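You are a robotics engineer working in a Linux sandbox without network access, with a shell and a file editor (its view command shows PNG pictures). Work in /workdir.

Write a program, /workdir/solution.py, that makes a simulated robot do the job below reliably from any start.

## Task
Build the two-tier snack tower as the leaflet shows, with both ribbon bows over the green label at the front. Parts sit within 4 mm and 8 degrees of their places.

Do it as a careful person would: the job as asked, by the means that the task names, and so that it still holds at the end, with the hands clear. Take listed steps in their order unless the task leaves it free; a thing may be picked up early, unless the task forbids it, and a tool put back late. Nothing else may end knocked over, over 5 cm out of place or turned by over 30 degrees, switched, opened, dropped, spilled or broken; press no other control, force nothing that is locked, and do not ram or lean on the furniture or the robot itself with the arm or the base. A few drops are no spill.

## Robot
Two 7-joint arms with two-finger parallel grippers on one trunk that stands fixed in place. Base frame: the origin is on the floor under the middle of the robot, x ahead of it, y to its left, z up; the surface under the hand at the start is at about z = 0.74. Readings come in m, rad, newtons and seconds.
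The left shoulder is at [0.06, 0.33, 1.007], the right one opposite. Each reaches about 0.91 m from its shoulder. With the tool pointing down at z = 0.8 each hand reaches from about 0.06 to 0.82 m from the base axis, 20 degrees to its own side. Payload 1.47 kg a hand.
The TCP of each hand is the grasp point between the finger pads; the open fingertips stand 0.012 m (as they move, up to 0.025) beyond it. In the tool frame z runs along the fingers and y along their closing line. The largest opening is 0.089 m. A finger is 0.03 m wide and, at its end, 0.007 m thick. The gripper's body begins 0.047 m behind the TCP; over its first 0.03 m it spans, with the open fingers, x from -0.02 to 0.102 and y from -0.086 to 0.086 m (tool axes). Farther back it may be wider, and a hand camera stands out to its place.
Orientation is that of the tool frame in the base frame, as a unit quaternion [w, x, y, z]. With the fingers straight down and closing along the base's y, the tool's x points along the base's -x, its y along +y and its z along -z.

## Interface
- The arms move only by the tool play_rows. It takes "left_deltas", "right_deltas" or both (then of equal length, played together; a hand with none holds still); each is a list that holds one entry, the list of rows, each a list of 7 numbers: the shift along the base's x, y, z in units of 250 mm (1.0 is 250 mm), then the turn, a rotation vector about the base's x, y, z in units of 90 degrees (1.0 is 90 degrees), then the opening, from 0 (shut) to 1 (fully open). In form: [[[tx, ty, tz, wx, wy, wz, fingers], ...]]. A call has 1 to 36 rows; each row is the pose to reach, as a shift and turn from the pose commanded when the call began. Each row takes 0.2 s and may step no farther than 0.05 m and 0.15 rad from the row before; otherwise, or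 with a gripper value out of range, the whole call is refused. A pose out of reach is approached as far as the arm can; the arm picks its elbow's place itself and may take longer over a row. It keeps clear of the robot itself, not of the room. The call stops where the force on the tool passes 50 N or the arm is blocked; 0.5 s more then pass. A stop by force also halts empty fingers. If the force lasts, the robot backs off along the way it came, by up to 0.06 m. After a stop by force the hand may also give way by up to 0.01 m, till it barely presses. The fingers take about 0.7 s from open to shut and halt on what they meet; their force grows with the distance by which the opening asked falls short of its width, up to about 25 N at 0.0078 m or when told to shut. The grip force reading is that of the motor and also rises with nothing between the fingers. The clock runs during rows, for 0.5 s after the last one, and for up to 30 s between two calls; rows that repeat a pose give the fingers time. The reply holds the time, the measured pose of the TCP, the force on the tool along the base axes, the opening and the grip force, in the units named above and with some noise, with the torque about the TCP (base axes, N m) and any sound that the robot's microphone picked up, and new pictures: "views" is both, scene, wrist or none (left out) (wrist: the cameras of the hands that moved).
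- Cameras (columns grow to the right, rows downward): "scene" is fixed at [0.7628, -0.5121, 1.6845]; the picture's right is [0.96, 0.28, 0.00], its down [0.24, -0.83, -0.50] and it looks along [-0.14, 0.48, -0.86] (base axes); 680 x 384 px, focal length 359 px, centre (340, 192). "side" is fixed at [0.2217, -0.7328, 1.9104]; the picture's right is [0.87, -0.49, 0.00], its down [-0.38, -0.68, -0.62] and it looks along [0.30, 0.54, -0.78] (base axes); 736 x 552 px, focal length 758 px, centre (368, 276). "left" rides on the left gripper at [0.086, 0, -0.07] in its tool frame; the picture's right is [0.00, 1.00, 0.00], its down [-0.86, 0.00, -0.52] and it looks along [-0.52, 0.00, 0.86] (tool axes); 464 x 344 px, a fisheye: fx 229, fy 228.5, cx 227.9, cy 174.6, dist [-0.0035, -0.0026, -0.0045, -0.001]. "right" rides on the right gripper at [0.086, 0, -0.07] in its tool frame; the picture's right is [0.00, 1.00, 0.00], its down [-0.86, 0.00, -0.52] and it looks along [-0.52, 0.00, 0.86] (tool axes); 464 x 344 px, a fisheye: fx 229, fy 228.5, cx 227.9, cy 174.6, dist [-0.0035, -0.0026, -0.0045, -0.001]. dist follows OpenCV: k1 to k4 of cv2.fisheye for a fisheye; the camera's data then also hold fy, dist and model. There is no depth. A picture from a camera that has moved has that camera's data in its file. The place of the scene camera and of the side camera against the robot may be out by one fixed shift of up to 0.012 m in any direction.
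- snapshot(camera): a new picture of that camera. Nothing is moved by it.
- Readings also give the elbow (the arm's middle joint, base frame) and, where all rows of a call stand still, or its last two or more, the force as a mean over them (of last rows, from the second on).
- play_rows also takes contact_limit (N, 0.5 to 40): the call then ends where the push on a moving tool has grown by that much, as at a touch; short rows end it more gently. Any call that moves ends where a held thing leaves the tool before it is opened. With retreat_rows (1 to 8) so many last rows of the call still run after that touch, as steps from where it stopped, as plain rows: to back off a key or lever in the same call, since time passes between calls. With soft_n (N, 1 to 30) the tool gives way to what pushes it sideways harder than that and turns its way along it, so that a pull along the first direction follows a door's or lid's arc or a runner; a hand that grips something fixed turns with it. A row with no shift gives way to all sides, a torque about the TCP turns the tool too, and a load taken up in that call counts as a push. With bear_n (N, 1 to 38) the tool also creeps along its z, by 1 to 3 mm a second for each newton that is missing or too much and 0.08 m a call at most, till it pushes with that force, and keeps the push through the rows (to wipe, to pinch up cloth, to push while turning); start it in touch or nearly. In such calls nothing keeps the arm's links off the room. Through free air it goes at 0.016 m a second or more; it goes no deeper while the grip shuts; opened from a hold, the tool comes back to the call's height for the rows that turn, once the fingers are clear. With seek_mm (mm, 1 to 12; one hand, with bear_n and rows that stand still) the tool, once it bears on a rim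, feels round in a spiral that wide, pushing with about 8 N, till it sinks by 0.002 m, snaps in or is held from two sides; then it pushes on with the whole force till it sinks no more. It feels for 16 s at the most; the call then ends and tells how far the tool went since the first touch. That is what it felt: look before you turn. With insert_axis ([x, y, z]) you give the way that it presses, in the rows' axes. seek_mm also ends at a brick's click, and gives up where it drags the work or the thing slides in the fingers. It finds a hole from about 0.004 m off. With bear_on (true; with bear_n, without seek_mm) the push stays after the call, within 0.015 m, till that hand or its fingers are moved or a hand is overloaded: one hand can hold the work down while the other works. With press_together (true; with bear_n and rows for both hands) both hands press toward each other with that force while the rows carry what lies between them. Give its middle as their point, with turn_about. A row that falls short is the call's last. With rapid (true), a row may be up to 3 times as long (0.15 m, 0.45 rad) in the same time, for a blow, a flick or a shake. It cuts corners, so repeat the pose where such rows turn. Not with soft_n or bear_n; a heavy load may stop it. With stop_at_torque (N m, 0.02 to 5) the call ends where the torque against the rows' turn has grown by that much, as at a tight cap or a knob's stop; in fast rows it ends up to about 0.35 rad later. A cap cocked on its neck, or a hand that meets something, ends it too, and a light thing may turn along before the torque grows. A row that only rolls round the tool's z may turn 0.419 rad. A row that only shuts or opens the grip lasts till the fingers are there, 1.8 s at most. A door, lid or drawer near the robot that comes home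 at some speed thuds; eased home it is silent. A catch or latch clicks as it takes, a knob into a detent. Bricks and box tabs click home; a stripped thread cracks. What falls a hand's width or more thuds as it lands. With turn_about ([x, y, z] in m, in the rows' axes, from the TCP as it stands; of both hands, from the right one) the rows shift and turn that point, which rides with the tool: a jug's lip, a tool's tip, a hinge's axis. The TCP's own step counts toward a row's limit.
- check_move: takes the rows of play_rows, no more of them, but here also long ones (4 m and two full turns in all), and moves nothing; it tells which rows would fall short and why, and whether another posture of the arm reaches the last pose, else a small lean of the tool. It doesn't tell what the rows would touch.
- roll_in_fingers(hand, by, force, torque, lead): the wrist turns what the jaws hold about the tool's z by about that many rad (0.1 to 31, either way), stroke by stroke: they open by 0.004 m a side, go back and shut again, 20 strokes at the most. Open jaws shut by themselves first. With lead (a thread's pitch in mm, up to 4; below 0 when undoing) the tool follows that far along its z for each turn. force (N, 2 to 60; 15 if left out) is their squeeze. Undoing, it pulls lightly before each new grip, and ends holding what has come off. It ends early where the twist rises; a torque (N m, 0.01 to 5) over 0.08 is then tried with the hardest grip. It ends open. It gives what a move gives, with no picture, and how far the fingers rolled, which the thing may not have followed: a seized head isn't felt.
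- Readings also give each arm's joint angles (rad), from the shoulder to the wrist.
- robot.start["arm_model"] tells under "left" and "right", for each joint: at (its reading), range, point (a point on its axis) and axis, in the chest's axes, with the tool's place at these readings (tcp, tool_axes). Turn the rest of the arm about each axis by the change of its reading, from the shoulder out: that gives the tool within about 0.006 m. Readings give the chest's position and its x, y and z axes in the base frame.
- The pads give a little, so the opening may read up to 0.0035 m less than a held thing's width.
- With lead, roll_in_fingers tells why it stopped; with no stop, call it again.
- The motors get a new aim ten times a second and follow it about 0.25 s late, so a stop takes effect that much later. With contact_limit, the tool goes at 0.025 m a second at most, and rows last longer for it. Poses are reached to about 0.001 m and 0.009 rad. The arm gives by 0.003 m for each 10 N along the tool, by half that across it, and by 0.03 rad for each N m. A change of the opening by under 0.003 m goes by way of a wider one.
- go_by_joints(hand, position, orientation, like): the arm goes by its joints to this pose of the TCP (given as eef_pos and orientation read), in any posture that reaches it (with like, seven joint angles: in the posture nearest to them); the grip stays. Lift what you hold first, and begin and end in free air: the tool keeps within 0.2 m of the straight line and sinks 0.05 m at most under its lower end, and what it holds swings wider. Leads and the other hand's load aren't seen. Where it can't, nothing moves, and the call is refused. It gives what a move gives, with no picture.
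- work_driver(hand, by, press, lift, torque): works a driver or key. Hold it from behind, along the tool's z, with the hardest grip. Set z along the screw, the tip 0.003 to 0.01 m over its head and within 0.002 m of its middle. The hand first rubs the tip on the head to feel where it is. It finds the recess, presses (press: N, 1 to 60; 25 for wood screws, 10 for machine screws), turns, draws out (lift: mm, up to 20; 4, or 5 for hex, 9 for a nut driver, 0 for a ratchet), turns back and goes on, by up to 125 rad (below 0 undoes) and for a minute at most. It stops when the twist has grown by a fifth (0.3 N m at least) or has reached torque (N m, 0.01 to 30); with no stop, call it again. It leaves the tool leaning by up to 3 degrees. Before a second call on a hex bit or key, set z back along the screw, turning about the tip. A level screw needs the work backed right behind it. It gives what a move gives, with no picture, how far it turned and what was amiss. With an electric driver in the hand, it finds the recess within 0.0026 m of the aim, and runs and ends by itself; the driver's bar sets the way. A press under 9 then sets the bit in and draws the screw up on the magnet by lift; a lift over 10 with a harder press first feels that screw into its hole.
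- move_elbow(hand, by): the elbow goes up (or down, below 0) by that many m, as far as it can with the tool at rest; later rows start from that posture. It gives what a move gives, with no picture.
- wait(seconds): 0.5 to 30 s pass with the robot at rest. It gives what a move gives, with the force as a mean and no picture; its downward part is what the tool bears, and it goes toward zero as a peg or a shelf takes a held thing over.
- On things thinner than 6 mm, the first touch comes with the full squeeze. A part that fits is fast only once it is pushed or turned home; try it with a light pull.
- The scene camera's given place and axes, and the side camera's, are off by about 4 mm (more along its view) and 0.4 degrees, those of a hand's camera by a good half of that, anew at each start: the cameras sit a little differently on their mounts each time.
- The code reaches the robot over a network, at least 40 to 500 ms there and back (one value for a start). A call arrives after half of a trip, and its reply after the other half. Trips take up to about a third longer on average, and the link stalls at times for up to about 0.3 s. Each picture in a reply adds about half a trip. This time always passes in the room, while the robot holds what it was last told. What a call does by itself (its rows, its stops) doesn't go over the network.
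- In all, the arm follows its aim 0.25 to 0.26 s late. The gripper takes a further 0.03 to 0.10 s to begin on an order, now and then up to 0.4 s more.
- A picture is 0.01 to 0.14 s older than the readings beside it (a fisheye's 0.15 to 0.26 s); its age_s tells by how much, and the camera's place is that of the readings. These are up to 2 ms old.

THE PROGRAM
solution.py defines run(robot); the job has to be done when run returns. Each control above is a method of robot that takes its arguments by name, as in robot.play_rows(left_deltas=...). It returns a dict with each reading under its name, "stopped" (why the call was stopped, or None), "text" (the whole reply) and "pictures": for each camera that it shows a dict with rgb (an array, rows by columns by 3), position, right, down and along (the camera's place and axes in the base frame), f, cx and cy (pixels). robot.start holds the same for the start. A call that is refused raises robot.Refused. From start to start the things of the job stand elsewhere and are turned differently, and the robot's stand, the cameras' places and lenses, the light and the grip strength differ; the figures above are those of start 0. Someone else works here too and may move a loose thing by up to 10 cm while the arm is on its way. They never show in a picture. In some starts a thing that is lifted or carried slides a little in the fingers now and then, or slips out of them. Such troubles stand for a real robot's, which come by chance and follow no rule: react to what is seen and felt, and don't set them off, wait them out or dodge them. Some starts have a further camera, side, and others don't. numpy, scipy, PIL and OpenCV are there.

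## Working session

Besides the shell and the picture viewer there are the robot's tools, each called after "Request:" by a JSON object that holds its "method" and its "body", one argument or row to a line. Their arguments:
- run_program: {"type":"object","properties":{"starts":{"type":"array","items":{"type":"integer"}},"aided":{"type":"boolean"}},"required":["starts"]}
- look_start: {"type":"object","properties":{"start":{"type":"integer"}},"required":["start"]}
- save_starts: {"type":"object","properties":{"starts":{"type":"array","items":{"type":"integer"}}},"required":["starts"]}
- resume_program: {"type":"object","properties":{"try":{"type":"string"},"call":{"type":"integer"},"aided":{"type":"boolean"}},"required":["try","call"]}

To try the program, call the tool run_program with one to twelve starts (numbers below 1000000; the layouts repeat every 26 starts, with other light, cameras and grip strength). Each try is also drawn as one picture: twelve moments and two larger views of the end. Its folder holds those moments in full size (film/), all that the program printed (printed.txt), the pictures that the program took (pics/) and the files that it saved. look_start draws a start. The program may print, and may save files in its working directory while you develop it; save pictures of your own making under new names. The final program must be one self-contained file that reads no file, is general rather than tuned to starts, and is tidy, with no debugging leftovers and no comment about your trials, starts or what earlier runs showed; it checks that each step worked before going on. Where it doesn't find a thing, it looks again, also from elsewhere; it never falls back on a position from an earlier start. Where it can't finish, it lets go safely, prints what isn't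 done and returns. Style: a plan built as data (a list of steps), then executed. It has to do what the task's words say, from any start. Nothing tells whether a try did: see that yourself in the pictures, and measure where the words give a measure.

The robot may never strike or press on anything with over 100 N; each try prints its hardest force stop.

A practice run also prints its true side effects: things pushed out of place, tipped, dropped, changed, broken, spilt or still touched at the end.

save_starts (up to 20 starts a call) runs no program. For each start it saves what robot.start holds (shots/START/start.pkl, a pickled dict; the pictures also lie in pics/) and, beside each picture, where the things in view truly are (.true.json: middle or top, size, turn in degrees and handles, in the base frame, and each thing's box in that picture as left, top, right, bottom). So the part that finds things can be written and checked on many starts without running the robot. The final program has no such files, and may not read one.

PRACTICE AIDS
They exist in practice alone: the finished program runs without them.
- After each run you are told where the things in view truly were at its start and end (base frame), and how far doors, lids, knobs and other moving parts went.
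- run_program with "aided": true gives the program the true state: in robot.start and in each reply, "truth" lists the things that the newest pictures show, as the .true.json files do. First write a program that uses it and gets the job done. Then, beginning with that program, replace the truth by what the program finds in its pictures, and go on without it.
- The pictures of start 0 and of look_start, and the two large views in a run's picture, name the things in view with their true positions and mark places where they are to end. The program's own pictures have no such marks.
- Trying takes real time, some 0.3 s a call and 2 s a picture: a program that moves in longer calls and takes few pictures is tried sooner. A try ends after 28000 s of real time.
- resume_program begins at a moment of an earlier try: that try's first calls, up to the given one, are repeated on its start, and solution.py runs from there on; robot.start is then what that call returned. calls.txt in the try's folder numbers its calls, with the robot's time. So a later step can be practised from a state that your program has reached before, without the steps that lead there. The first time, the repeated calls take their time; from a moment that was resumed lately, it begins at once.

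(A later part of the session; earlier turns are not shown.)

```bash
cd /workdir/dev; cat p8_planner.py
```

```text
# ---------------------------------------------------------------- choosing grips and routes

CRUISE = 0.868
RELEASE_GAP = 0.004


@dataclass(eq=False)
class Grip:
    """The tool's pose in a part's frame, the part's width there and the room left beside it.

    A skew grip takes a standing pack a little askew, and may hold it by its corners.
    """
    frame: np.ndarray
    width: float
    cost: float = 0.0
    gap: float = 0.007
    skew: bool = False

    @property
    def opening(self):
        return self.width + 2 * self.gap


def jaws(point, yaw, tilt, beyond):
    """A tool that closes along y turned by yaw, leans by tilt, and has its fingertips so far beyond the point."""
    return pose(point) @ turn(Z, yaw) @ turn(Y, -tilt) @ shift(z=0.0244 - beyond) @ POINTING_DOWN


def cornered(point, yaw, tilt):
    """A tool like that of `jaws`, with the lowest part of its fingertips at the point."""
    return jaws(point, yaw, tilt, 0) @ shift(FINGER_HALF * min(tilt / 30, 1))


def box_grips(shape):
    thick, wide, tall = shape.size
    out = []
    for yaw in range(0, 360, 90):
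        width, depth = (thick, wide) if yaw % 180 else (wide, thick)
        for tilt in range(-90, 91, 15):
            sine, cosine = math.sin(math.radians(tilt)), math.cos(math.radians(tilt))
            overshoot = 0.010 * abs(sine) + FINGER_HALF * cosine - depth / 2 + 0.0035
            aside = math.copysign(max(overshoot, 0), -tilt) if abs(tilt) > 30 else 0
            for down, extra in ((0.011 + 0.008 * abs(sine), 0), (0.036, 0.6))[:1 + (abs(tilt) > 30)]:
                frame = jaws(apply(turn(Z, yaw), (aside, 0, tall - down)), yaw, tilt, 0.010)
                for end in (pose(), shift(z=tall) @ turn(X, 180)):
                    out += [Grip(end @ frame, width, extra), Grip(end @ frame, width, extra + 1, 0.004)]
                    for skew in (-45, -35, -20, -10, 10, 20, 35, 45) if 40 < abs(tilt) < 65 else ():
                        span = np.abs(turn(Z, skew)[0, :2]) @ (width, depth)
                        out.append(Grip(end @ turn(Z, skew) @ frame, width, extra + 2 + abs(skew) / 4, 0.0045 + abs(span - width) / 2, True))
    return out


def hoop_grips(shape):
    bow = (-shape.size[0] / 2 - 0.0155, 0, 0.007)
    return [Grip(jaws(bow, 0, tilt, 0.0034), 0.058, abs(tilt - 15) / 15, 0.008) for tilt in (15, 25)]


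def topper_grips():
    across = [Grip(jaws((0, 0, 0.040), yaw, tilt, 0.016), 0.051) for yaw in (0, 180) for tilt in (0, 15, 30, -15)]
    neck = [Grip(jaws((0, 0, 0.019), -90, tilt, 0.012), 0.014, 4, 0.009) for tilt in (0, -15, -30, 15)]
    lying = [Grip(inv(rest) @ turn(Z, side) @ cornered((-0.019, 0, 0.0035), yaw, tilt), 0.051, 2)
             for rest, side in zip(TOPPER.rests[1:], (180, 0)) for yaw, tilt in itertools.product((0, 180), (0, 30, 45, 57))]
    return across + neck + lying


GRIPS = {shape: box_grips(shape) for shape in BOXES} | {shape: hoop_grips(shape) for shape in HOOPS} | {
    BASE: [Grip(jaws(pocket(0.0375, side, BASE_TOP)[:3, 3], side + yaw, tilt, 0.012), 0.033, gap=0.006)
           for side in range(0, 360, 90) for yaw in (90, -90) for tilt in (0,)],
    TIER: [Grip(jaws((0, 0, POST_TOP - 0.020), yaw, tilt, 0.012), 0.026, gap=0.010)
           for yaw in range(0, 360, 15) for tilt in (0, 15, 30)],
    TOPPER: topper_grips(),
}


@dataclass
class Route:
    """A straight-line path of the tool, with the posture at its first stop."""
    hand: Hand
    stops: list
    joints: np.ndarray
    cost: float


@dataclass
class Pick:
    """The way to take up a thing. Without a grip, the route is that of a fingertip that drags it."""
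    thing: Thing
    route: Route
    grip: Grip = None
    lift: Route = None


def slant(tools):
    """The angle in degrees between the fingers and straight down."""
    return np.degrees(np.arccos(np.clip(-tools[..., 2, 2], -1, 1)))


def lowest(solids):
    return (solids[:, 2] - extent(solids, Z[None, None])[:, 0]).min()


def highest(solids):
    return (solids[:, 2] + extent(solids, Z[None, None])[:, 0]).max()


class Planner:
    """Finds grips, and paths on which the arm reaches and touches nothing."""

    def __init__(self, scene, hands):
        self.scene, self.hands = scene, hands

    def obstacles(self, hand, *but):
        return np.vstack([self.scene.room(), POLE, self.scene.solids(*but)] + [other.parked for other in self.hands if other is not hand])

    def rate(self, hand, tools, gripper, obstacles, near=None):
        """Postures and costs of tool poses; the cost is infinite where a pose is out of reach or too tight."""
        joints, cost = hand.arm.solve(tools, near)
        for target in hand.shunned:
            cost += 4 * (np.abs((tools - target)[:, :3] * [1, 1, 1, 3]).max((1, 2)) < 0.3)
        chosen = np.isfinite(cost)
        if chosen.any():
            links = hand.arm.forward(joints[chosen])[1]
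            gaps = np.min([clearance(placed(tools[chosen], gripper), obstacles),
                           clearance(placed(tools[chosen], HOUSING), obstacles) - 0.004,
                           clearance(links, obstacles) - 0.008], 0)
            cost[chosen] += np.where(gaps > 0.001, np.clip(1 - gaps / 0.012, 0, 1) ** 2 * 2, np.inf)
        return joints, cost

    def trace(self, hand, stops, gripper, obstacles, near=None):
        """The route through the stops, or None."""
        tools = np.array([stops[0], *line(stops, 0.015)])
        if near is None:
            (near,), _ = hand.arm.solve(tools[len(tools) // 2])
        joints, cost = self.rate(hand, tools, gripper, obstacles, near)
        if not np.isfinite(cost).all() or np.abs(np.diff(joints[:, 3:], axis=0)).max() > 0.6:
            return None
        return Route(hand, list(stops), joints[0], float(cost.max()))

    def raised(self, hand, tool, solids, height):
        """Poses that have the solids above a height: straight up, then drawn ever nearer to the shoulder."""
        rise = max(0.01, height - lowest(placed(tool, [*solids, *HOUSING]))) * Z
        inward = unit((hand.arm.shoulder - tool[:3, 3]) * [1, 1, 0])
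        return [pose(rise + pull * inward) @ tool for pull in (0, 0.025, 0.06)]

    def headroom(self, point, *but):
        """The height that is safely above the things round a point."""
        near = [thing for thing in self.scene.all(*STOCK) if thing not in but and np.linalg.norm((thing.middle - point)[:2]) < 0.13]
        return max([CRUISE] + [highest(thing.solids) + 0.012 for thing in near])

    def approach(self, hand, thing, grip, but=()):
        """The route from above to the grip."""
        tool = thing.frame @ grip.frame
        near, open_fingers = tool @ shift(z=-0.035), fingers(grip.opening, grip.width)
        for hover in self.raised(hand, near, open_fingers, self.headroom(thing.middle) + 0.005):
            route = self.trace(hand, [hover, near, tool], open_fingers, self.obstacles(hand, thing, *but))
            if route:
                return route
        return None

    def lift(self, hand, thing, grip, near, but=()):
        """The route that takes a gripped thing up, clear of the others."""
        tool, load = thing.frame @ grip.frame, placed(inv(grip.frame), thing.shape.solids)
        free = shift(z=0.034 if thing.shape is TOPPER else 0.012) @ tool
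        obstacles = self.obstacles(hand, thing, *but)
        if thing.shape is BASE:
            return self.trace(hand, [tool, free], fingers(grip.width), obstacles, near)
        for top in self.raised(hand, free, load, self.headroom(thing.middle, thing)):
            route = self.trace(hand, [tool, free, top], fingers(grip.width), obstacles, near)
            if route and clearance(placed(np.array(line([free, top], 0.01)), load), obstacles).min() > -0.002:
                return route
        return None

    def options(self, thing, but=()):
        """Costs, hands and grips with which the thing can be held where it is, the cheapest first."""
        standing = abs(thing.frame[2, 2]) > 0.98
        grips = [grip for grip in GRIPS[thing.shape] if slant(thing.frame @ grip.frame) < 65 and (standing or not grip.skew)]
        out = []
        for width, gap in {(grip.width, grip.gap) for grip in grips}:
            group = [grip for grip in grips if (grip.width, grip.gap) == (width, gap)]
            tools = thing.frame @ np.array([grip.frame for grip in group])
            for hand in self.hands:
                costs = self.rate(hand, tools, fingers(group[0].opening, width), self.obstacles(hand, thing, *but))[1]
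                out += [(cost + grip.cost + (angle / 40) ** 2, hand, grip)
                        for cost, grip, angle in zip(costs, group, slant(tools)) if np.isfinite(cost)]
        return sorted(out, key=lambda option: option[0])

    def pick(self, hand, thing, grip, but=()):
        route = self.approach(hand, thing, grip, but)
        lift = route and self.lift(hand, thing, grip, route.joints, but)
        return lift and Pick(thing, route, grip, lift)

    def delivery(self, hand, shape, held, width, goal, drop, but=(), steepest=36):
        """The route that lowers a held thing straight into a goal, with room to let go and leave."""
        tool, load = goal @ inv(held), placed(held, shape.solids)
        if slant(tool) > steepest:
            return None
        height = max(self.headroom(goal[:3, 3], *but), lowest(placed(goal, shape.solids)) + drop + 0.012)
        above, obstacles = self.raised(hand, tool, load, height)[0], self.obstacles(hand, *but)
        route = self.trace(hand, [above, tool], fingers(width), obstacles)
        opened = fingers(width + 2 * RELEASE_GAP, width)
        if not route or not self.trace(hand, [tool, tool @ shift(z=-0.035)], opened, obstacles, route.joints):
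            return None
        loose = self.scene.solids(*but, *[thing for thing in self.scene.things if thing.step or thing.shape is BASE])
        if clearance(placed(np.array(line([above, tool], 0.02)), load), loose).min() < 0.001:
            return None
        route.cost += (slant(tool) / 14) ** 2
        return route

    def installing(self, hand, held, width, step, but=()):
        """The best route to a step's place, and the symmetry of the part that it uses; or None."""
        goal = self.scene.place(step)
        routes = [(self.delivery(hand, step.shape, held @ symmetry, width, goal, step.depth, but), symmetry)
                  for symmetry in step.shape.symmetries]
        return min((pair for pair in routes if pair[0]), key=lambda pair: pair[0].cost, default=None)

    def spots(self, hand, shape, but=()):
        """The handiest free and level places on the table, and their costs."""
        grid = np.array([(x, y, 0) for x in np.arange(-0.29, 0.13, 0.035) for y in np.arange(-0.42, 0.56, 0.035)])
        points = apply(self.scene.mat, grid)
        points[:, 2] = self.scene.ground(points)
        footprint = 0.03 if shape in BOXES else shape.radius
        frames = np.array([pose(point) for point in points])
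        rooms = clearance(placed(frames, [drum(footprint, 0.004, 0.1)]), self.scene.solids(*but), 0.08)
        handy = np.array([0.42, 0.1 * hand.arm.shoulder[1]])
        costs = 4 * np.linalg.norm(points[:, :2] - handy, axis=1) + 25 * (0.08 - rooms)
        costs[(rooms < 0.02) | (np.abs(self.scene.inside_mat(points)) < footprint + 0.005)] = np.inf
        best = np.argsort(costs)[:min(45, np.isfinite(costs).sum())]
        return frames[best], costs[best]

    def staging(self, hand, shape, held, width, rest, accept, but=()):
        """The route that sets a held thing down on a free spot in a resting pose that is accepted; or None."""
        spots, costs = self.spots(hand, shape, but)
        if slant(rest @ inv(held)) > 65 or not len(spots):
            return None
        goals = (spots[:, None] @ spun(pose(), range(0, 360, 20)) @ rest).reshape(-1, 4, 4)
        opened = fingers(width + 2 * RELEASE_GAP, width)
        costs = costs.repeat(18) + self.rate(hand, goals @ inv(held), opened, self.obstacles(hand, *but))[1]
        for index in np.argsort(costs)[:min(30, np.isfinite(costs).sum())]:
            route = self.delivery(hand, shape, held, width, goals[index], 0, but, 65)
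            if route and accept(Thing(shape, goals[index])):
                return route
        return None

    def direct(self, things, step, but=()):
        """The cheapest pick from which a step's place can be reached without letting go; or None."""
        away = (*but, *things) if len(things) == 1 else but
        ways = functools.cache(lambda hand, grip: self.installing(hand, inv(grip.frame), grip.width, step, away))
        best, least = None, np.inf
        options = [(cost, thing, hand, grip) for thing in things for cost, hand, grip in self.options(thing, but)]
        for cost, thing, hand, grip in sorted(options, key=lambda option: option[0]):
            if cost < least and ways(hand, grip) and cost + ways(hand, grip)[0].cost < least:
                pick = self.pick(hand, thing, grip, but)
                if pick:
                    best, least = pick, cost + ways(hand, grip)[0].cost
        return best

    def straight(self, things, step, but=()):
        """A direct pick for a step, or else for its makeshift; or None."""
        return self.direct(things, step, but) or (step.makeshift and self.direct(things, step.makeshift, but))

    def setting_down(self, hand, shape, held, width, step, but=(), may_lie=True):
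        """The route to the most useful rest for a held thing: fit for the step, else upright, else lying."""
        def serves(thing):
            return self.straight([thing], step, but)

        upright = [shift(z=-lowest(np.array(shape.solids))) @ end for end in shape.symmetries[::4]]
        lying = [rest @ symmetry for rest in shape.rests[1:] for symmetry in shape.symmetries[:4] if may_lie]
        wishes = [(rest, serves) for rest in (lying if shape is TOPPER else upright) if step and step.shape is shape]
        wishes += [(rest, self.options) for rest in upright + lying]
        routes = (self.staging(hand, shape, held, width, rest, accept, but) for rest, accept in wishes)
        return next(filter(None, routes), None)

    def indirect(self, things, step, but=()):
        """The cheapest pick after which the thing can be stood on a free spot, or else laid there; or None."""
        options = [(cost + (min(slant(symmetry @ grip.frame) for symmetry in thing.shape.symmetries) / 40) ** 2, thing, hand, grip)
                   for thing in things for cost, hand, grip in self.options(thing, but)]
        options.sort(key=lambda option: option[0])
        for may_lie, (_, thing, hand, grip) in itertools.product((False, True), options[:30]):
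            pick = self.pick(hand, thing, grip, but)
            if pick and self.setting_down(hand, thing.shape, inv(grip.frame), grip.width, step, (*but, thing), may_lie):
                return pick
        return None

    def slides(self, thing, but=()):
        """The moves along the table for which a thing has room, those that end in the easiest grip first."""
        others = np.vstack([self.scene.room()[1:], self.scene.solids(thing, *but)])
        found = []
        for length, angle in itertools.product((0.04, 0.07, 0.1), range(0, 360, 30)):
            move = length * turn(Z, angle)[:3, 0]
            gaps = clearance(placed(np.array([pose(part * move + 0.007 * Z) for part in np.linspace(0, 1, 9)]), thing.solids), others)
            edge = self.scene.inside_mat(thing.middle + move)
            if gaps.min() >= min(0.005, gaps[0] - 0.001) and abs(edge) > 0.015 and self.scene.on_table(thing.middle + 1.5 * move):
                options = self.options(Thing(thing.shape, pose(move) @ thing.frame), (thing, *but))
                nearer = -min(np.linalg.norm(thing.middle + move - hand.arm.shoulder) for hand in self.hands)
                found.append((options[len(options) // 4][0] if options else 100 - 100 * nearer, move))
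        return [move for _, move in sorted(found, key=lambda pair: pair[0])]

    def drag(self, thing, but=()):
        """The way to press a fingertip on a lying thing and draw it to a better place; or None."""
        top = highest(thing.solids)
        if thing.shape not in BOXES or abs(thing.frame[2, 2]) > 0.2:
            return None
        hand = min(self.hands, key=lambda hand: np.linalg.norm(hand.arm.shoulder - thing.middle))
        obstacles, shut = self.obstacles(hand, thing, *but), fingers(0)
        changes = list(itertools.product((0, -0.2, 0.2, -0.36, 0.36), (0, -20, 20, -40, 40), (0, 15, 30, 45, 57)))
        tools = np.array([cornered(np.r_[(thing.middle + along * thing.shape.size[2] * thing.frame[:3, 2])[:2], top],
                                   hand.bearing(thing.middle) + spin, tilt) for along, spin, tilt in changes])
        costs = self.rate(hand, tools, shut, obstacles)[1] + np.abs(changes) @ [4, 0.01, 0.02]
        for move in self.slides(thing, but)[:8]:
            totals = costs + self.rate(hand, pose(move) @ tools, shut, obstacles)[1]
            for tool in tools[np.argsort(totals)[:min(5, np.isfinite(totals).sum())]]:
                near = shift(z=0.012) @ tool
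                for hover in self.raised(hand, near, shut, self.headroom(thing.middle) + 0.005):
                    if route := self.trace(hand, [hover, near, tool, pose(move) @ tool], shut, obstacles):
                        return Pick(thing, route)
        return None

    def base_goal(self):
        """Where the base should stand: label to the front, and shifted a little if that helps the work."""
        base = self.scene.one(BASE)
        here = base.frame[:3, 3]
        points = here + level(np.vstack([(0, 0), circle(0.022, 12), circle(0.044, 24)]), 0)
        rooms = clearance(placed(np.array([pose(point) for point in points]), BASE.solids), self.scene.solids(base))
        strain = np.max([np.linalg.norm((points - hand.arm.shoulder)[:, :2], axis=1) for hand in self.hands], 0)
        costs = (np.maximum(strain - 0.66, 0) + 2 * np.maximum(0.075 - self.scene.inside_mat(points), 0)
                 + 0.2 * np.linalg.norm(points - here, axis=1) + np.maximum(0.025 - rooms, 0))
        costs[1:] += np.where(rooms[1:] < 0.012, np.inf, 0)
        if abs(heading(base.frame)) < 5 and costs[0] - costs.min() < 0.045:
            return base.frame
        return pose(points[costs.argmin()])

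    def base_move(self, goal):
        """A pick of the base, and the stops of the tool that carry it toward its goal."""
        base = self.scene.one(BASE)
        for part in (1, 1 / 2, 1 / 3):
            frames = between(base.frame, goal, np.linspace(0, part, 9))
            found = []
            for _, hand, grip in self.options(base):
                stops = [shift(z=0.012) @ frame @ grip.frame for frame in frames]
                route = self.trace(hand, stops, fingers(grip.opening), self.obstacles(hand, base))
                pick = route and self.pick(hand, base, grip)
                if pick and np.abs(pick.route.joints - route.joints)[3:].max() < 0.8:
                    found.append((route.cost, pick, stops))
            if found:
                return min(found, key=lambda option: option[0])[1:]
        raise Trouble("no grip on the base was found")

    def shifting(self, things, step, but=()):
        """A way to bring one of some things to another place, by carrying or else by dragging it; or None."""
        things = [thing for thing in things if thing.shape in BOXES or thing.shape is TOPPER]
        return self.indirect(things, step, but) or next(filter(None, (self.drag(thing, but) for thing in things)), None)

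    def next_pick(self, step):
        """What to take up next for a step: its part, or else a pack that is in the way; or None."""
        wanted, packs = self.scene.loose(step.shape), self.scene.loose(*BOXES)
        base = self.scene.one(BASE).middle
        strays = [thing for thing in packs if np.linalg.norm((thing.middle - base)[:2]) < 0.11]
        if pick := self.indirect(strays, step) or self.straight(wanted, step) or self.shifting(wanted, step):
            return pick
        points = np.array([thing.middle for thing in wanted] + [base])
        packs.sort(key=lambda thing: np.linalg.norm(points - thing.middle, axis=1).min())
        for count in (1, 2, 3):
            for blockers in itertools.combinations([thing for thing in packs if thing not in wanted][:4], count):
                if self.straight(wanted, step, blockers) or self.shifting(wanted, step, blockers):
                    if pick := self.shifting(blockers, None):
                        return pick
        return None
```

```bash
cd /workdir/dev; cat p9_builder.py
```

```text
# ---------------------------------------------------------------- the plan

@dataclass(eq=False)
class Step:
    """What to do, and the Builder's method for it.

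    A step that installs a part names its shape, what bears it, its place in that thing's
    frame, and how deep it slides in on its way there. Its makeshift, if it has one, puts the
    part where it can be taken up again in a better grip.
    """
    words: str
    action: str
    shape: Shape = None
    host: Shape = None
    offset: np.ndarray = None
    depth: float = 0.0
    makeshift: "Step" = None


def ring_of(shape, host, radius, top, depth, sides):
    return [Step(f"put a {shape.name} at the {side} of the {host.name}", "advance", shape, host,
                 pocket(radius, angle, top - depth), depth) for side, angle in sides.items()]


SIDES = {"back": 180, "right": 90, "left": 270, "front": 0}
CORNERS = {"back right": 135, "back left": 225, "front right": 45, "front left": 315}
PLAN = [
    Step("find the parts", "survey"),
    Step("turn the base's label to the front", "turn_base"),
    Step("stand the column in the base's middle", "advance", COLUMN, BASE,
         shift(z=BASE_TOP - BASE_POCKET_DEPTH), BASE_POCKET_DEPTH),
    *ring_of(GREEN_PACK, BASE, BASE_POCKET_RING, BASE_TOP, BASE_POCKET_DEPTH, SIDES),
    *ring_of(BROWN_PACK, BASE, BASE_POCKET_RING, BASE_TOP, BASE_POCKET_DEPTH, CORNERS),
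    Step("lower the large hoop round the packs", "advance", LARGE_HOOP, BASE,
         shift(z=BASE_TOP), GREEN_PACK.size[2] - BASE_POCKET_DEPTH),
    Step("set the upper tier on the column", "advance", TIER, COLUMN,
         shift(z=COLUMN.size[2] - TIER_SOCKET_DEPTH), TIER_SOCKET_DEPTH),
    *ring_of(TOFFEE, TIER, TIER_POCKET_RING, TIER_TOP, TIER_POCKET_DEPTH, SIDES),
    Step("lower the small hoop round the bars", "advance", SMALL_HOOP, TIER,
         shift(z=TIER_TOP), TOFFEE.size[2] - TIER_POCKET_DEPTH),
    Step("put the crescent in the post", "advance", TOPPER, TIER,
         shift(z=POST_TOP), PIN_LENGTH,
         Step("put the crescent in the post back to front", "advance", TOPPER, TIER,
              shift(z=POST_TOP) @ turn(Z, 180), PIN_LENGTH)),
    Step("check the whole tower", "check_tower"),
]
MOST_TRIES = 14

# The hands' cameras survey the table from these places, counted from the mat's middle: x, y, heading, tilt.
SURVEY = {
    "right": [(-0.17, -0.12, 0, 35), (-0.13, -0.36, 20, 35), (0.10, -0.34, 0, 35), (0.06, -0.14, 30, 30)],
    "left": [(-0.17, 0.16, 0, 35), (-0.12, 0.44, 0, 35), (-0.02, 0.27, 0, 25), (0.09, 0.47, 0, 30),
             (0.14, 0.27, 0, 35), (0.08, 0.06, -30, 30)],
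}
SURVEY_HEIGHT = 1.06


# ---------------------------------------------------------------- looking about

class Lookout:
    """Moves the hands through free air and keeps the scene up to date."""

    def __init__(self, robot):
        self.link = Link(robot)
        self.hands = [Hand(self.link, side) for side in ("right", "left")]
        self.scene = Scene(PLAN)
        self.planner = Planner(self.scene, self.hands)

    def other(self, hand):
        return next(other for other in self.hands if other is not hand)

    def airspace(self, hand):
        """What a travelling hand keeps off: all that is known, and the height that any loose thing can have."""
        (near, far), sides = TABLE_SPAN
        unknown = [block((near, far), sides, (0, 0.114))]
        if not self.scene.all(LEAFLET):
            unknown.append(block((0.25, far), (-0.29, 0.29), (0, 0.28)))
        robot = POLE, self.other(hand).solids()[0], self.other(hand).arm.foot
        return np.vstack([self.scene.room(), placed(self.scene.mat, unknown), self.scene.solids(), *robot])

    def park(self, hand):
        if apart(hand.aim, hand.home)[0] > 0.01:
            hand.travel(hand.home, hand.arm.solve(hand.home)[0][0], self.airspace(hand))

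    def go(self, hand, target, joints):
        self.park(self.other(hand))
        hand.travel(target, joints, self.airspace(hand))

    def look(self, hand):
        return hand.look(*self.other(hand).solids()[0])

    def stand_at(self, hand, place, yaw, tilt):
        """Take a hand's camera to about this place; tell whether there was a way."""
        inward = unit((hand.arm.shoulder - place) * [1, 1, 0])
        changes = list(itertools.product((0, 0.03, 0.06, 0.1, 0.15), (0, 0.05), (0, 20, -20), (0, 10, -10, 20)))
        tools = np.array([pose(place + pull * inward + rise * Z) @ turn(Z, yaw + spin) @ turn(Y, -tilt - lean)
                          @ POINTING_DOWN @ pose(-LENS[:3, 3]) for pull, rise, spin, lean in changes])
        self.park(self.other(hand))
        joints, costs = self.planner.rate(hand, tools, [*fingers(hand.width), *hand.load], self.airspace(hand))
        costs = 0.3 * costs + np.abs(changes) @ [20, 10, 0.03, 0.04]
        for index in np.argsort(costs)[:min(3, np.isfinite(costs).sum())]:
            with contextlib.suppress(Blocked):
                self.go(hand, tools[index], joints[index])
                return True
        return False

    def look_from(self, hand, place, yaw, tilt):
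        """A picture from about this place of the camera, in a list that is empty if there is no way there."""
        if not self.stand_at(hand, place, yaw, tilt):
            return []
        if not hand.held and hand.opening < FULL_OPENING:
            hand.glide(opening=FULL_OPENING)
        return [self.look(hand)]

    def sweep(self, offset=(0, 0), spin=0):
        """Pictures of the whole table."""
        return [view for hand in self.hands for x, y, yaw, tilt in SURVEY[hand.side]
                for view in self.look_from(hand, np.r_[self.scene.mat[:2, 3] + (x, y) + offset, SURVEY_HEIGHT], yaw + spin, tilt)]

    def circle(self, point, distance=0.13):
        """Pictures of a point from three sides."""
        hand = min(self.hands, key=lambda hand: np.linalg.norm(hand.arm.shoulder - point) + bool(hand.held))
        bearing = hand.bearing(point)
        height, views = max(SURVEY_HEIGHT, self.planner.headroom(point) + 0.17), []
        for back, aside, spin in ((0.2, 1, -20), (1, 0, 0), (0.2, -1, 20)):
            place = np.r_[point[:2], height] + turn(Z, bearing)[:3, :3] @ (-back * distance, aside * distance, 0)
            views += self.look_from(hand, place, bearing + spin, 30 + 15 * back)
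        return views

    def calibrate(self, views):
        """Learn from the base, seen from three sides, how each camera sits on its hand; tell whether that worked."""
        base = self.scene.search(BASE, views)
        if base is None:
            return False
        base = shift(*apply(base, BASE.middle)[:2], MAT_TOP) @ turn(Z, heading(base))
        for hand in self.hands[::-1]:
            bearing = hand.bearing(base[:3, 3])
            for spin, ahead, tilt in ((-100, 0.05, 10), (0, 0.02, 25), (100, 0.05, 10)):
                place = apply(pose(base[:3, 3] * [1, 1, 0]) @ turn(Z, bearing + spin), (ahead, 0, 1.0))
                views += self.look_from(hand, place, bearing + spin, tilt)
            own, frame = [view for view in views if view.camera is hand.camera], base
            hand.camera.mount = pose()
            for reach in (8, 3):
                result = fit(BASE, frame, own, reach=reach, mount_spread=(0.003, 0.003, 0.005, 0.005, 0.005, 0.005))
                frame = result.frame
            note("calibrated", hand.side, len(own), frame[:3, 3], heading(frame), result.support, hand.camera.mount[:3, 3])  #dbg
            if result.support < 0.75:
                return False
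        return True

    def find_label(self):
        """Look at the base's sides, the likeliest first, until one shows the label."""
        base = self.scene.one(BASE)
        for frame in spun(base.frame, (0, 90, 270, 180)):
            place = apply(frame, (-0.24, 0, 0.27))
            hand = min(self.hands, key=lambda hand: np.linalg.norm(hand.arm.shoulder - place))
            views = self.look_from(hand, place, 0, 30 + 15 * frame[0, 0])
            right, wrong = presence(LABEL, frame, views, self.scene.solids(base))
            note("label", heading(frame), right, wrong)  #dbg
            if right > max(12, 0.5 * wrong):
                base.frame = frame
                return
        self.scene.things.remove(base)
        raise Trouble("the base's label is not in sight")

    def survey(self, step):
        """Find the mat, set the cameras right and find all the parts."""
        pictures = self.link.robot.start["pictures"]
        if "scene" not in pictures: pictures = self.link.robot.snapshot(camera="scene")["pictures"]  #dbg
        arms = [row for hand in self.hands for row in hand.solids()[0]]
        self.scene.find_mat([View(picture, Camera(), arms) for picture in pictures.values()])
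        note("mat", self.scene.mat[:3, 3])  #dbg
        for offset, spin in (((0, 0), 0), ((-0.04, 0.05), -15), ((-0.03, -0.06), 15)):
            views = self.sweep(offset, spin)
            if self.calibrate(views):
                break
        self.scene.find_mat(views)
        self.scene.find_leaflet(views)
        self.scene.complete(views)
        self.refresh()

    def update(self, views):
        self.scene.carried = [hand.held.shape for hand in self.hands if hand.held]
        self.scene.update(views)

    def refresh(self, *points):
        """Look closely at these points, and then all over the table for whatever is still missing."""
        for point in points:
            self.update(self.circle(point))
        for offset, spin in (((0, 0), 0), ((-0.04, 0.06), -20)):
            if self.scene.missing():
                note("missing", [shape.name for shape in self.scene.missing()])  #dbg
                self.update(self.sweep(offset, spin))


# ---------------------------------------------------------------- building

class Builder(Lookout):
    """Carries out the plan."""

    def __init__(self, robot):
        super().__init__(robot)
        self.suspects, self.doubted = [], []

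    def doubt(self, *things):
        """Forget some things, to be looked for afresh where they were."""
        self.suspects = [thing.middle for thing in things]
        self.scene.things = [thing for thing in self.scene.things if thing not in things]

    def inspect(self, hand):
        """A picture, after making sure that it shows the things where they are thought to be.

        A thing that a closer look has already borne out is not doubted again.
        """
        view = self.look(hand)
        gone = [thing for thing in self.scene.review([view], placed(hand.tool, hand.load)) if thing not in self.doubted]
        if gone:
            thing = next((thing for thing in gone if thing.shape is BASE), gone[0])
            self.suspects = [thing.middle]
            self.doubted += gone
            raise Trouble(f"the {thing.shape.name} is not where it was")
        return view

    def track(self, thing, view, hand, spread):
        """Fit a thing anew; tell whether the picture bears it out or shows too little of it to say."""
        result = fit(thing.shape, thing.frame, [view], spread, np.vstack([self.scene.solids(thing), placed(hand.tool, hand.load)]))
        note("track", thing.shape.name, (result.frame - thing.frame)[:3, 3] * 1e3, apart(result.frame, thing.frame)[1], result.support, result.count)  #dbg
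        if result.support > 0.45 and result.count > 12:
            thing.frame = result.frame
        return result.support > 0.45 or result.count <= 12

    def measure(self, hand, view):
        """Find how the held part sits in the fingers; tell how far that is from what was thought."""
        tool, expected = hand.tool, hand.tool @ hand.held.frame
        result = fit_held(hand.held.shape, expected, tool, view, self.scene.solids(), self.scene.rng)
        note("measure", hand.held.shape.name, (inv(tool) @ result.frame - hand.held.frame)[:3, 3] * 1e3, apart(result.frame, expected)[1], result.support, result.count)  #dbg
        if result.support > 0.35:
            hand.held.frame = inv(tool) @ result.frame
        distance, angle = apart(tool @ hand.held.frame, expected)
        return distance + 0.001 * angle

    def fetch(self, pick):
        """Grip a thing after a close look at it, and lift it."""
        hand, thing, grip = pick.route.hand, pick.thing, pick.grip
        self.suspects = [thing.middle]
        note("fetch", hand.side, thing.shape.name, thing.middle, "slant", slant(thing.frame @ grip.frame), grip.width, grip.gap, pick.route.cost)  #dbg
        self.go(hand, pick.route.stops[0], pick.route.joints)
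        hand.glide(opening=grip.opening)
        view = self.inspect(hand)
        level = self.scene.at_rest(thing.shape, thing.frame) is not None and thing.shape is not TOPPER
        if not self.track(thing, view, hand, np.array(LEVEL_SPREAD if level else SEATED_SPREAD) * 0.7):
            self.doubt(thing)
            raise Trouble(f"the {thing.shape.name} looks different from close by")
        pick = self.planner.pick(hand, thing, grip)
        if not pick:
            raise Trouble(f"the {thing.shape.name} cannot be gripped as planned")
        if not hand.glide(*pick.route.stops[:2], step=0.02, rest=1):
            raise Blocked(f"the {hand.side} arm did not get to the {thing.shape.name}")
        self.inspect(hand)
        if not hand.glide(pick.route.stops[2], step=0.005, contact_limit=3.5):
            hand.glide(pick.route.stops[1])
            self.doubt(thing)
            raise Trouble(f"the fingers met something at the {thing.shape.name}")
        hand.glide(opening=0)
        note("gripped", hand.width - grip.width, (hand.tool - hand.aim)[:3, 3] * 1e3, apart(hand.tool, hand.aim)[1], hand.read("force"))  #dbg
        if not -0.006 < hand.width - grip.width < (2 * grip.gap - 0.004 if grip.skew else 0.004):
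            self.let_go(hand, grip.opening)
            self.doubt(thing)
            raise Trouble(f"the fingers missed the {thing.shape.name}")
        self.scene.things.remove(thing)
        hand.held = Thing(thing.shape, pose((inv(hand.tool) @ hand.aim)[:3, 3] * [1, 0, 1]) @ inv(grip.frame))
        hand.glide(*pick.lift.stops[1:2], step=0.008)
        if pick.lift.stops[2:]:
            hand.glide(*pick.lift.stops[2:], step=0.02)

    def drag(self, pick):
        """Press the shut fingers lightly on a lying thing, draw it along and see where it has got to."""
        hand, thing, (hover, near, tool, end) = pick.route.hand, pick.thing, pick.route.stops
        self.suspects = [thing.middle]
        note("drag", hand.side, thing.shape.name, thing.middle, "slant", slant(tool), (end - tool)[:3, 3], pick.route.cost)  #dbg
        self.go(hand, hover, pick.route.joints)
        self.inspect(hand)
        hand.glide(opening=0)
        if not hand.glide(near, step=0.02, rest=1):
            raise Blocked(f"the {hand.side} arm did not get to the {thing.shape.name}")
        touched = not hand.glide(shift(z=-0.008) @ tool, step=0.002, contact_limit=2)
        note("touch", touched, (hand.tool - tool)[:3, 3] * 1e3)  #dbg
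        if touched:
            hand.rub((end - tool)[:3, 3])
            thing.frame = end @ inv(tool) @ thing.frame
        hand.glide(shift(z=0.012) @ hand.aim)
        self.rise(hand)
        self.doubt(thing)
        self.refresh(*self.suspects)

    def let_go(self, hand, opening):
        """Open the fingers and draw them back; a held thing stays where it is. Returns that thing."""
        thing = hand.held and Thing(hand.held.shape, hand.tool @ hand.held.frame)
        hand.held = None
        hand.glide(opening=opening)
        hand.glide(hand.aim @ shift(z=-0.035), step=0.012)
        if thing:
            self.scene.things.append(thing)
        self.rise(hand)
        return thing

    def rise(self, hand):
        """Go up until the gripper and its load are above the things round them."""
        solids, height = [*fingers(hand.width), *hand.load], self.planner.headroom(hand.aim[:3, 3])
        if lowest(placed(hand.aim, solids + HOUSING)) < height - 0.003:
            tops = self.planner.raised(hand, hand.aim, solids, height)
            hand.glide(tops[int(np.isfinite(hand.arm.solve(tops, hand.joints)[1]).argmax())], step=0.02)

    def steer(self, hand, goal, **options):
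        """Move the held part to a pose, allowing for the lasting half of how far the tool stands off its aim."""
        (offset,) = between(pose(), inv(hand.tool) @ hand.aim, [0.5])
        return hand.glide(goal @ inv(hand.held.frame) @ offset, **options)

    def set_down(self, hand, step):
        """Stand or lay the held thing on a free spot."""
        for _ in range(3):
            route = self.planner.setting_down(hand, hand.held.shape, hand.held.frame, hand.width, step)
            if not route:
                raise Trouble(f"there is no place to put the {hand.held.shape.name} down")
            goal = route.stops[-1] @ hand.held.frame
            self.suspects = [(goal[:3, 3] + hand.tool[:3, 3]) / 2]
            note("set down", goal[:3, 3], goal[:3, 2], slant(route.stops[-1]))  #dbg
            self.go(hand, route.stops[0], route.joints)
            self.suspects = [goal[:3, 3]]
            if self.measure(hand, self.inspect(hand)) < 0.008:
                break
        if not self.steer(hand, shift(z=0.012) @ goal, step=0.02, rest=1):
            raise Blocked(f"the {hand.held.shape.name} did not get down to the table")
        if self.steer(hand, shift(z=-0.016) @ goal, step=0.002, contact_limit=2):
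            raise Trouble(f"the {hand.held.shape.name} did not touch the table")
        note("down at", (hand.tool @ hand.held.frame - goal)[:3, 3] * 1e3)  #dbg
        hand.held.frame = inv(hand.tool) @ goal
        thing = self.let_go(hand, hand.width + 2 * RELEASE_GAP + 0.002)
        if self.track(thing, view := self.inspect(hand), hand, LEVEL_SPREAD) and thing.shape in BOXES:
            self.scene.orient(thing, [view])

    def sight(self, hand, step):
        """A picture, to which the part that is to bear a step's part has been fitted."""
        view, host = self.inspect(hand), self.scene.one(step.host)
        seen = self.scene.follow([view], placed(hand.tool, hand.load))
        if step.host is COLUMN:
            seen = self.track(host, view, hand, np.array(SEATED_SPREAD) / 2)
        if not seen:
            raise Trouble(f"the {step.host.name} is not where it was")
        return view

    def align(self, hand, step):
        """Bring the held part above its place; tell whether its hold allows that."""
        if step.shape is TIER:
            point = self.scene.place(step)[:3, 3]
            self.suspects = [point]
            if self.stand_at(hand, point + 0.22 * Z, hand.bearing(point), 0):
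                self.measure(hand, self.sight(hand, step))
        for _ in range(4):
            way = self.planner.installing(hand, hand.held.frame, hand.width, step)
            if not way:
                return False
            route, hand.held.frame = way[0], hand.held.frame @ way[1]
            self.suspects = [(route.stops[0][:3, 3] + hand.tool[:3, 3]) / 2]
            self.go(hand, route.stops[0], route.joints)
            self.suspects = [self.scene.place(step)[:3, 3]]
            if self.measure(hand, self.sight(hand, step)) < 0.006:
                return True
        return False

    def insert(self, hand, step, seeking):
        """Lower the held part into its place, if seeking by feeling round on the rim; tell whether it went in."""
        def gap():
            return (hand.tool @ hand.held.frame - self.scene.place(step))[2, 3]

        self.steer(hand, shift(z=step.depth + 0.007) @ self.scene.place(step), step=0.015, rest=1)
        if step.shape in BOXES:
            self.sight(hand, step)
        goal, entered = self.scene.place(step), step.depth - 0.005
        home = min(entered, 0.008)
        self.steer(hand, shift(z=step.depth + 0.006) @ goal, rest=1)
        self.steer(hand, shift(z=-0.003) @ goal, step=0.0025, contact_limit=3)
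        note("INSERT", step.words, (hand.tool @ hand.held.frame - goal)[:3, 3] * 1e3, apart(hand.tool @ hand.held.frame, goal)[1], hand.read("force"))  #dbg
        if gap() > home and seeking and step.shape not in HOOPS:
            hand.seek()
            note("SOUGHT", (hand.tool @ hand.held.frame - goal)[:3, 3] * 1e3, apart(hand.tool @ hand.held.frame, goal)[1], hand.read("force"))  #dbg
        if 0.0025 < gap() < entered:
            hand.glide(shift(z=-gap() - 0.004) @ hand.aim, step=0.0025, contact_limit=4)
            note("PUSHED", (hand.tool @ hand.held.frame - goal)[:3, 3] * 1e3, hand.read("force"))  #dbg
        if gap() < home:
            return True
        hand.glide(shift(z=step.depth + 0.005 - gap()) @ hand.aim, step=0.008)
        self.rise(hand)
        return False

    def install(self, hand, step):
        """Put the held part in its place and check it there; tell whether it left the hand."""
        for seeking in (step.shape is TOPPER, True, False, True, True):
            if not self.align(hand, step):
                return False
            if self.insert(hand, step, seeking):
                break
        else:
            return False
        hand.held.frame = inv(hand.tool) @ self.scene.place(step)
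        thing = self.let_go(hand, hand.width + 2 * RELEASE_GAP)
        view = self.look(hand)
        self.scene.follow([view], NOTHING)
        thing.frame = self.scene.place(step)
        if self.track(thing, view, hand, SEATED_SPREAD):
            self.scene.recognise()
        if thing.step is not step and step in PLAN:
            self.doubt(thing)
            raise Trouble(f"the {step.shape.name} does not sit right")
        return True

    def turn_base(self, step):
        """Turn the base's label to the front, and draw the base a little into reach where that helps."""
        self.find_label()
        goal = self.planner.base_goal()
        for strokes in range(5):
            distance, angle = apart(self.scene.one(BASE).frame, goal)
            if distance < 0.012 and angle < 5:
                return strokes and self.find_label()
            pick, stops = self.planner.base_move(goal)
            hand = pick.route.hand
            self.fetch(pick)
            hand.glide(*stops[1:], step=0.01, rest=1)
            hand.glide(shift(z=-0.016) @ hand.aim, step=0.003, contact_limit=6)
            frame = hand.tool @ hand.held.frame
            hand.held.frame = inv(hand.tool) @ shift(*frame[:2, 3], MAT_TOP) @ turn(Z, heading(frame))
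            base = self.let_go(hand, pick.grip.opening)
            self.suspects = [base.middle]
            self.track(base, self.inspect(hand), hand, LEVEL_SPREAD)
        raise Trouble("the base did not get to its place")

    def advance(self, step):
        """One pick and one placing on the way to a step's end."""
        if self.scene.place(step) is None:
            raise Trouble(f"the {step.host.name} is not in its place")
        if not any(hand.held for hand in self.hands):
            pick = self.planner.next_pick(step)
            if not pick:
                self.doubt(*self.scene.loose(step.shape))
                raise Trouble(f"no grip on the {step.shape.name} was found")
            if not pick.grip:
                return self.drag(pick)
            self.fetch(pick)
        hand = next(hand for hand in self.hands if hand.held)
        goals = [goal for goal in (step, step.makeshift) if goal and goal.shape is hand.held.shape]
        if not any(self.install(hand, goal) for goal in goals):
            self.set_down(hand, step)

    def check_tower(self, step):
        """Look at the tower from three sides, from where much of it is hidden, for parts that have left their places."""
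        views = self.circle(self.scene.one(TIER).middle, 0.16)
        self.update(views)
        for thing in sorted(self.scene.tower(), key=lambda thing: PLAN.index(thing.step) if thing.step else 0):
            start = self.scene.place(thing.step) if thing.step else thing.frame
            result = fit(thing.shape, start, views, SEATED_SPREAD, self.scene.solids(thing))
            thing.frame = result.frame if result.support > 0.7 and result.count > 25 else start
            if thing.step: note("final", thing.shape.name, (thing.frame - self.scene.place(thing.step))[:3, 3] * 1e3, apart(thing.frame, self.scene.place(thing.step))[1], result.support, result.count)  #dbg
        for thing in [thing for thing in self.scene.tower()
                      if thing.step and not fits(thing.shape, thing.frame, self.scene.place(thing.step), 1.8)]:
            thing.step = None
        if self.scene.open_steps():
            raise Trouble("a part is out of its place")

    def attempt(self, action, step):
        """Try something; after trouble, get the hands up and see how things stand. Tell whether it went well."""
        try:
            action(step)
            self.doubted = []
            return True
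        except Trouble as trouble:
            print(f"Trouble, {step.words}: {trouble}.")
        with contextlib.suppress(Trouble):
            for hand in self.hands:
                self.rise(hand)
            points, self.suspects = self.suspects, []
            self.refresh(*points)
        return False

    def build(self):
        """Work through the plan, always at its first open step; tell which steps are left."""
        finished, tries = set(), collections.Counter()
        while steps := [step for step in PLAN if (step in self.scene.open_steps() if step.host else step not in finished)]:
            step = steps[0]
            tries[step] += 1
            if tries[step] > MOST_TRIES:
                break
            note("STEP", step.words, self.link.state["clock"])  #dbg
            if self.attempt(getattr(self, step.action), step):
                finished.add(step)
        return steps

    def withdraw(self):
        """Put down what is still held and take the hands away."""
        for hand in self.hands:
            for _ in range(4):
                if hand.held:
                    self.attempt(functools.partial(self.set_down, hand), Step("put the held part down", "set_down"))
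            with contextlib.suppress(Trouble):
                self.rise(hand)
                self.park(hand)


def run(robot):
    robot = Recorder(robot)  #dbg
    builder = Builder(robot)
    Recorder.builder = builder  #dbg
    left = builder.build()
    builder.withdraw()
    for step in left:
        print(f"Not done: {step.words}.")
    if not left:
        print("The tower is built.")
    audit(builder)  #dbg
```

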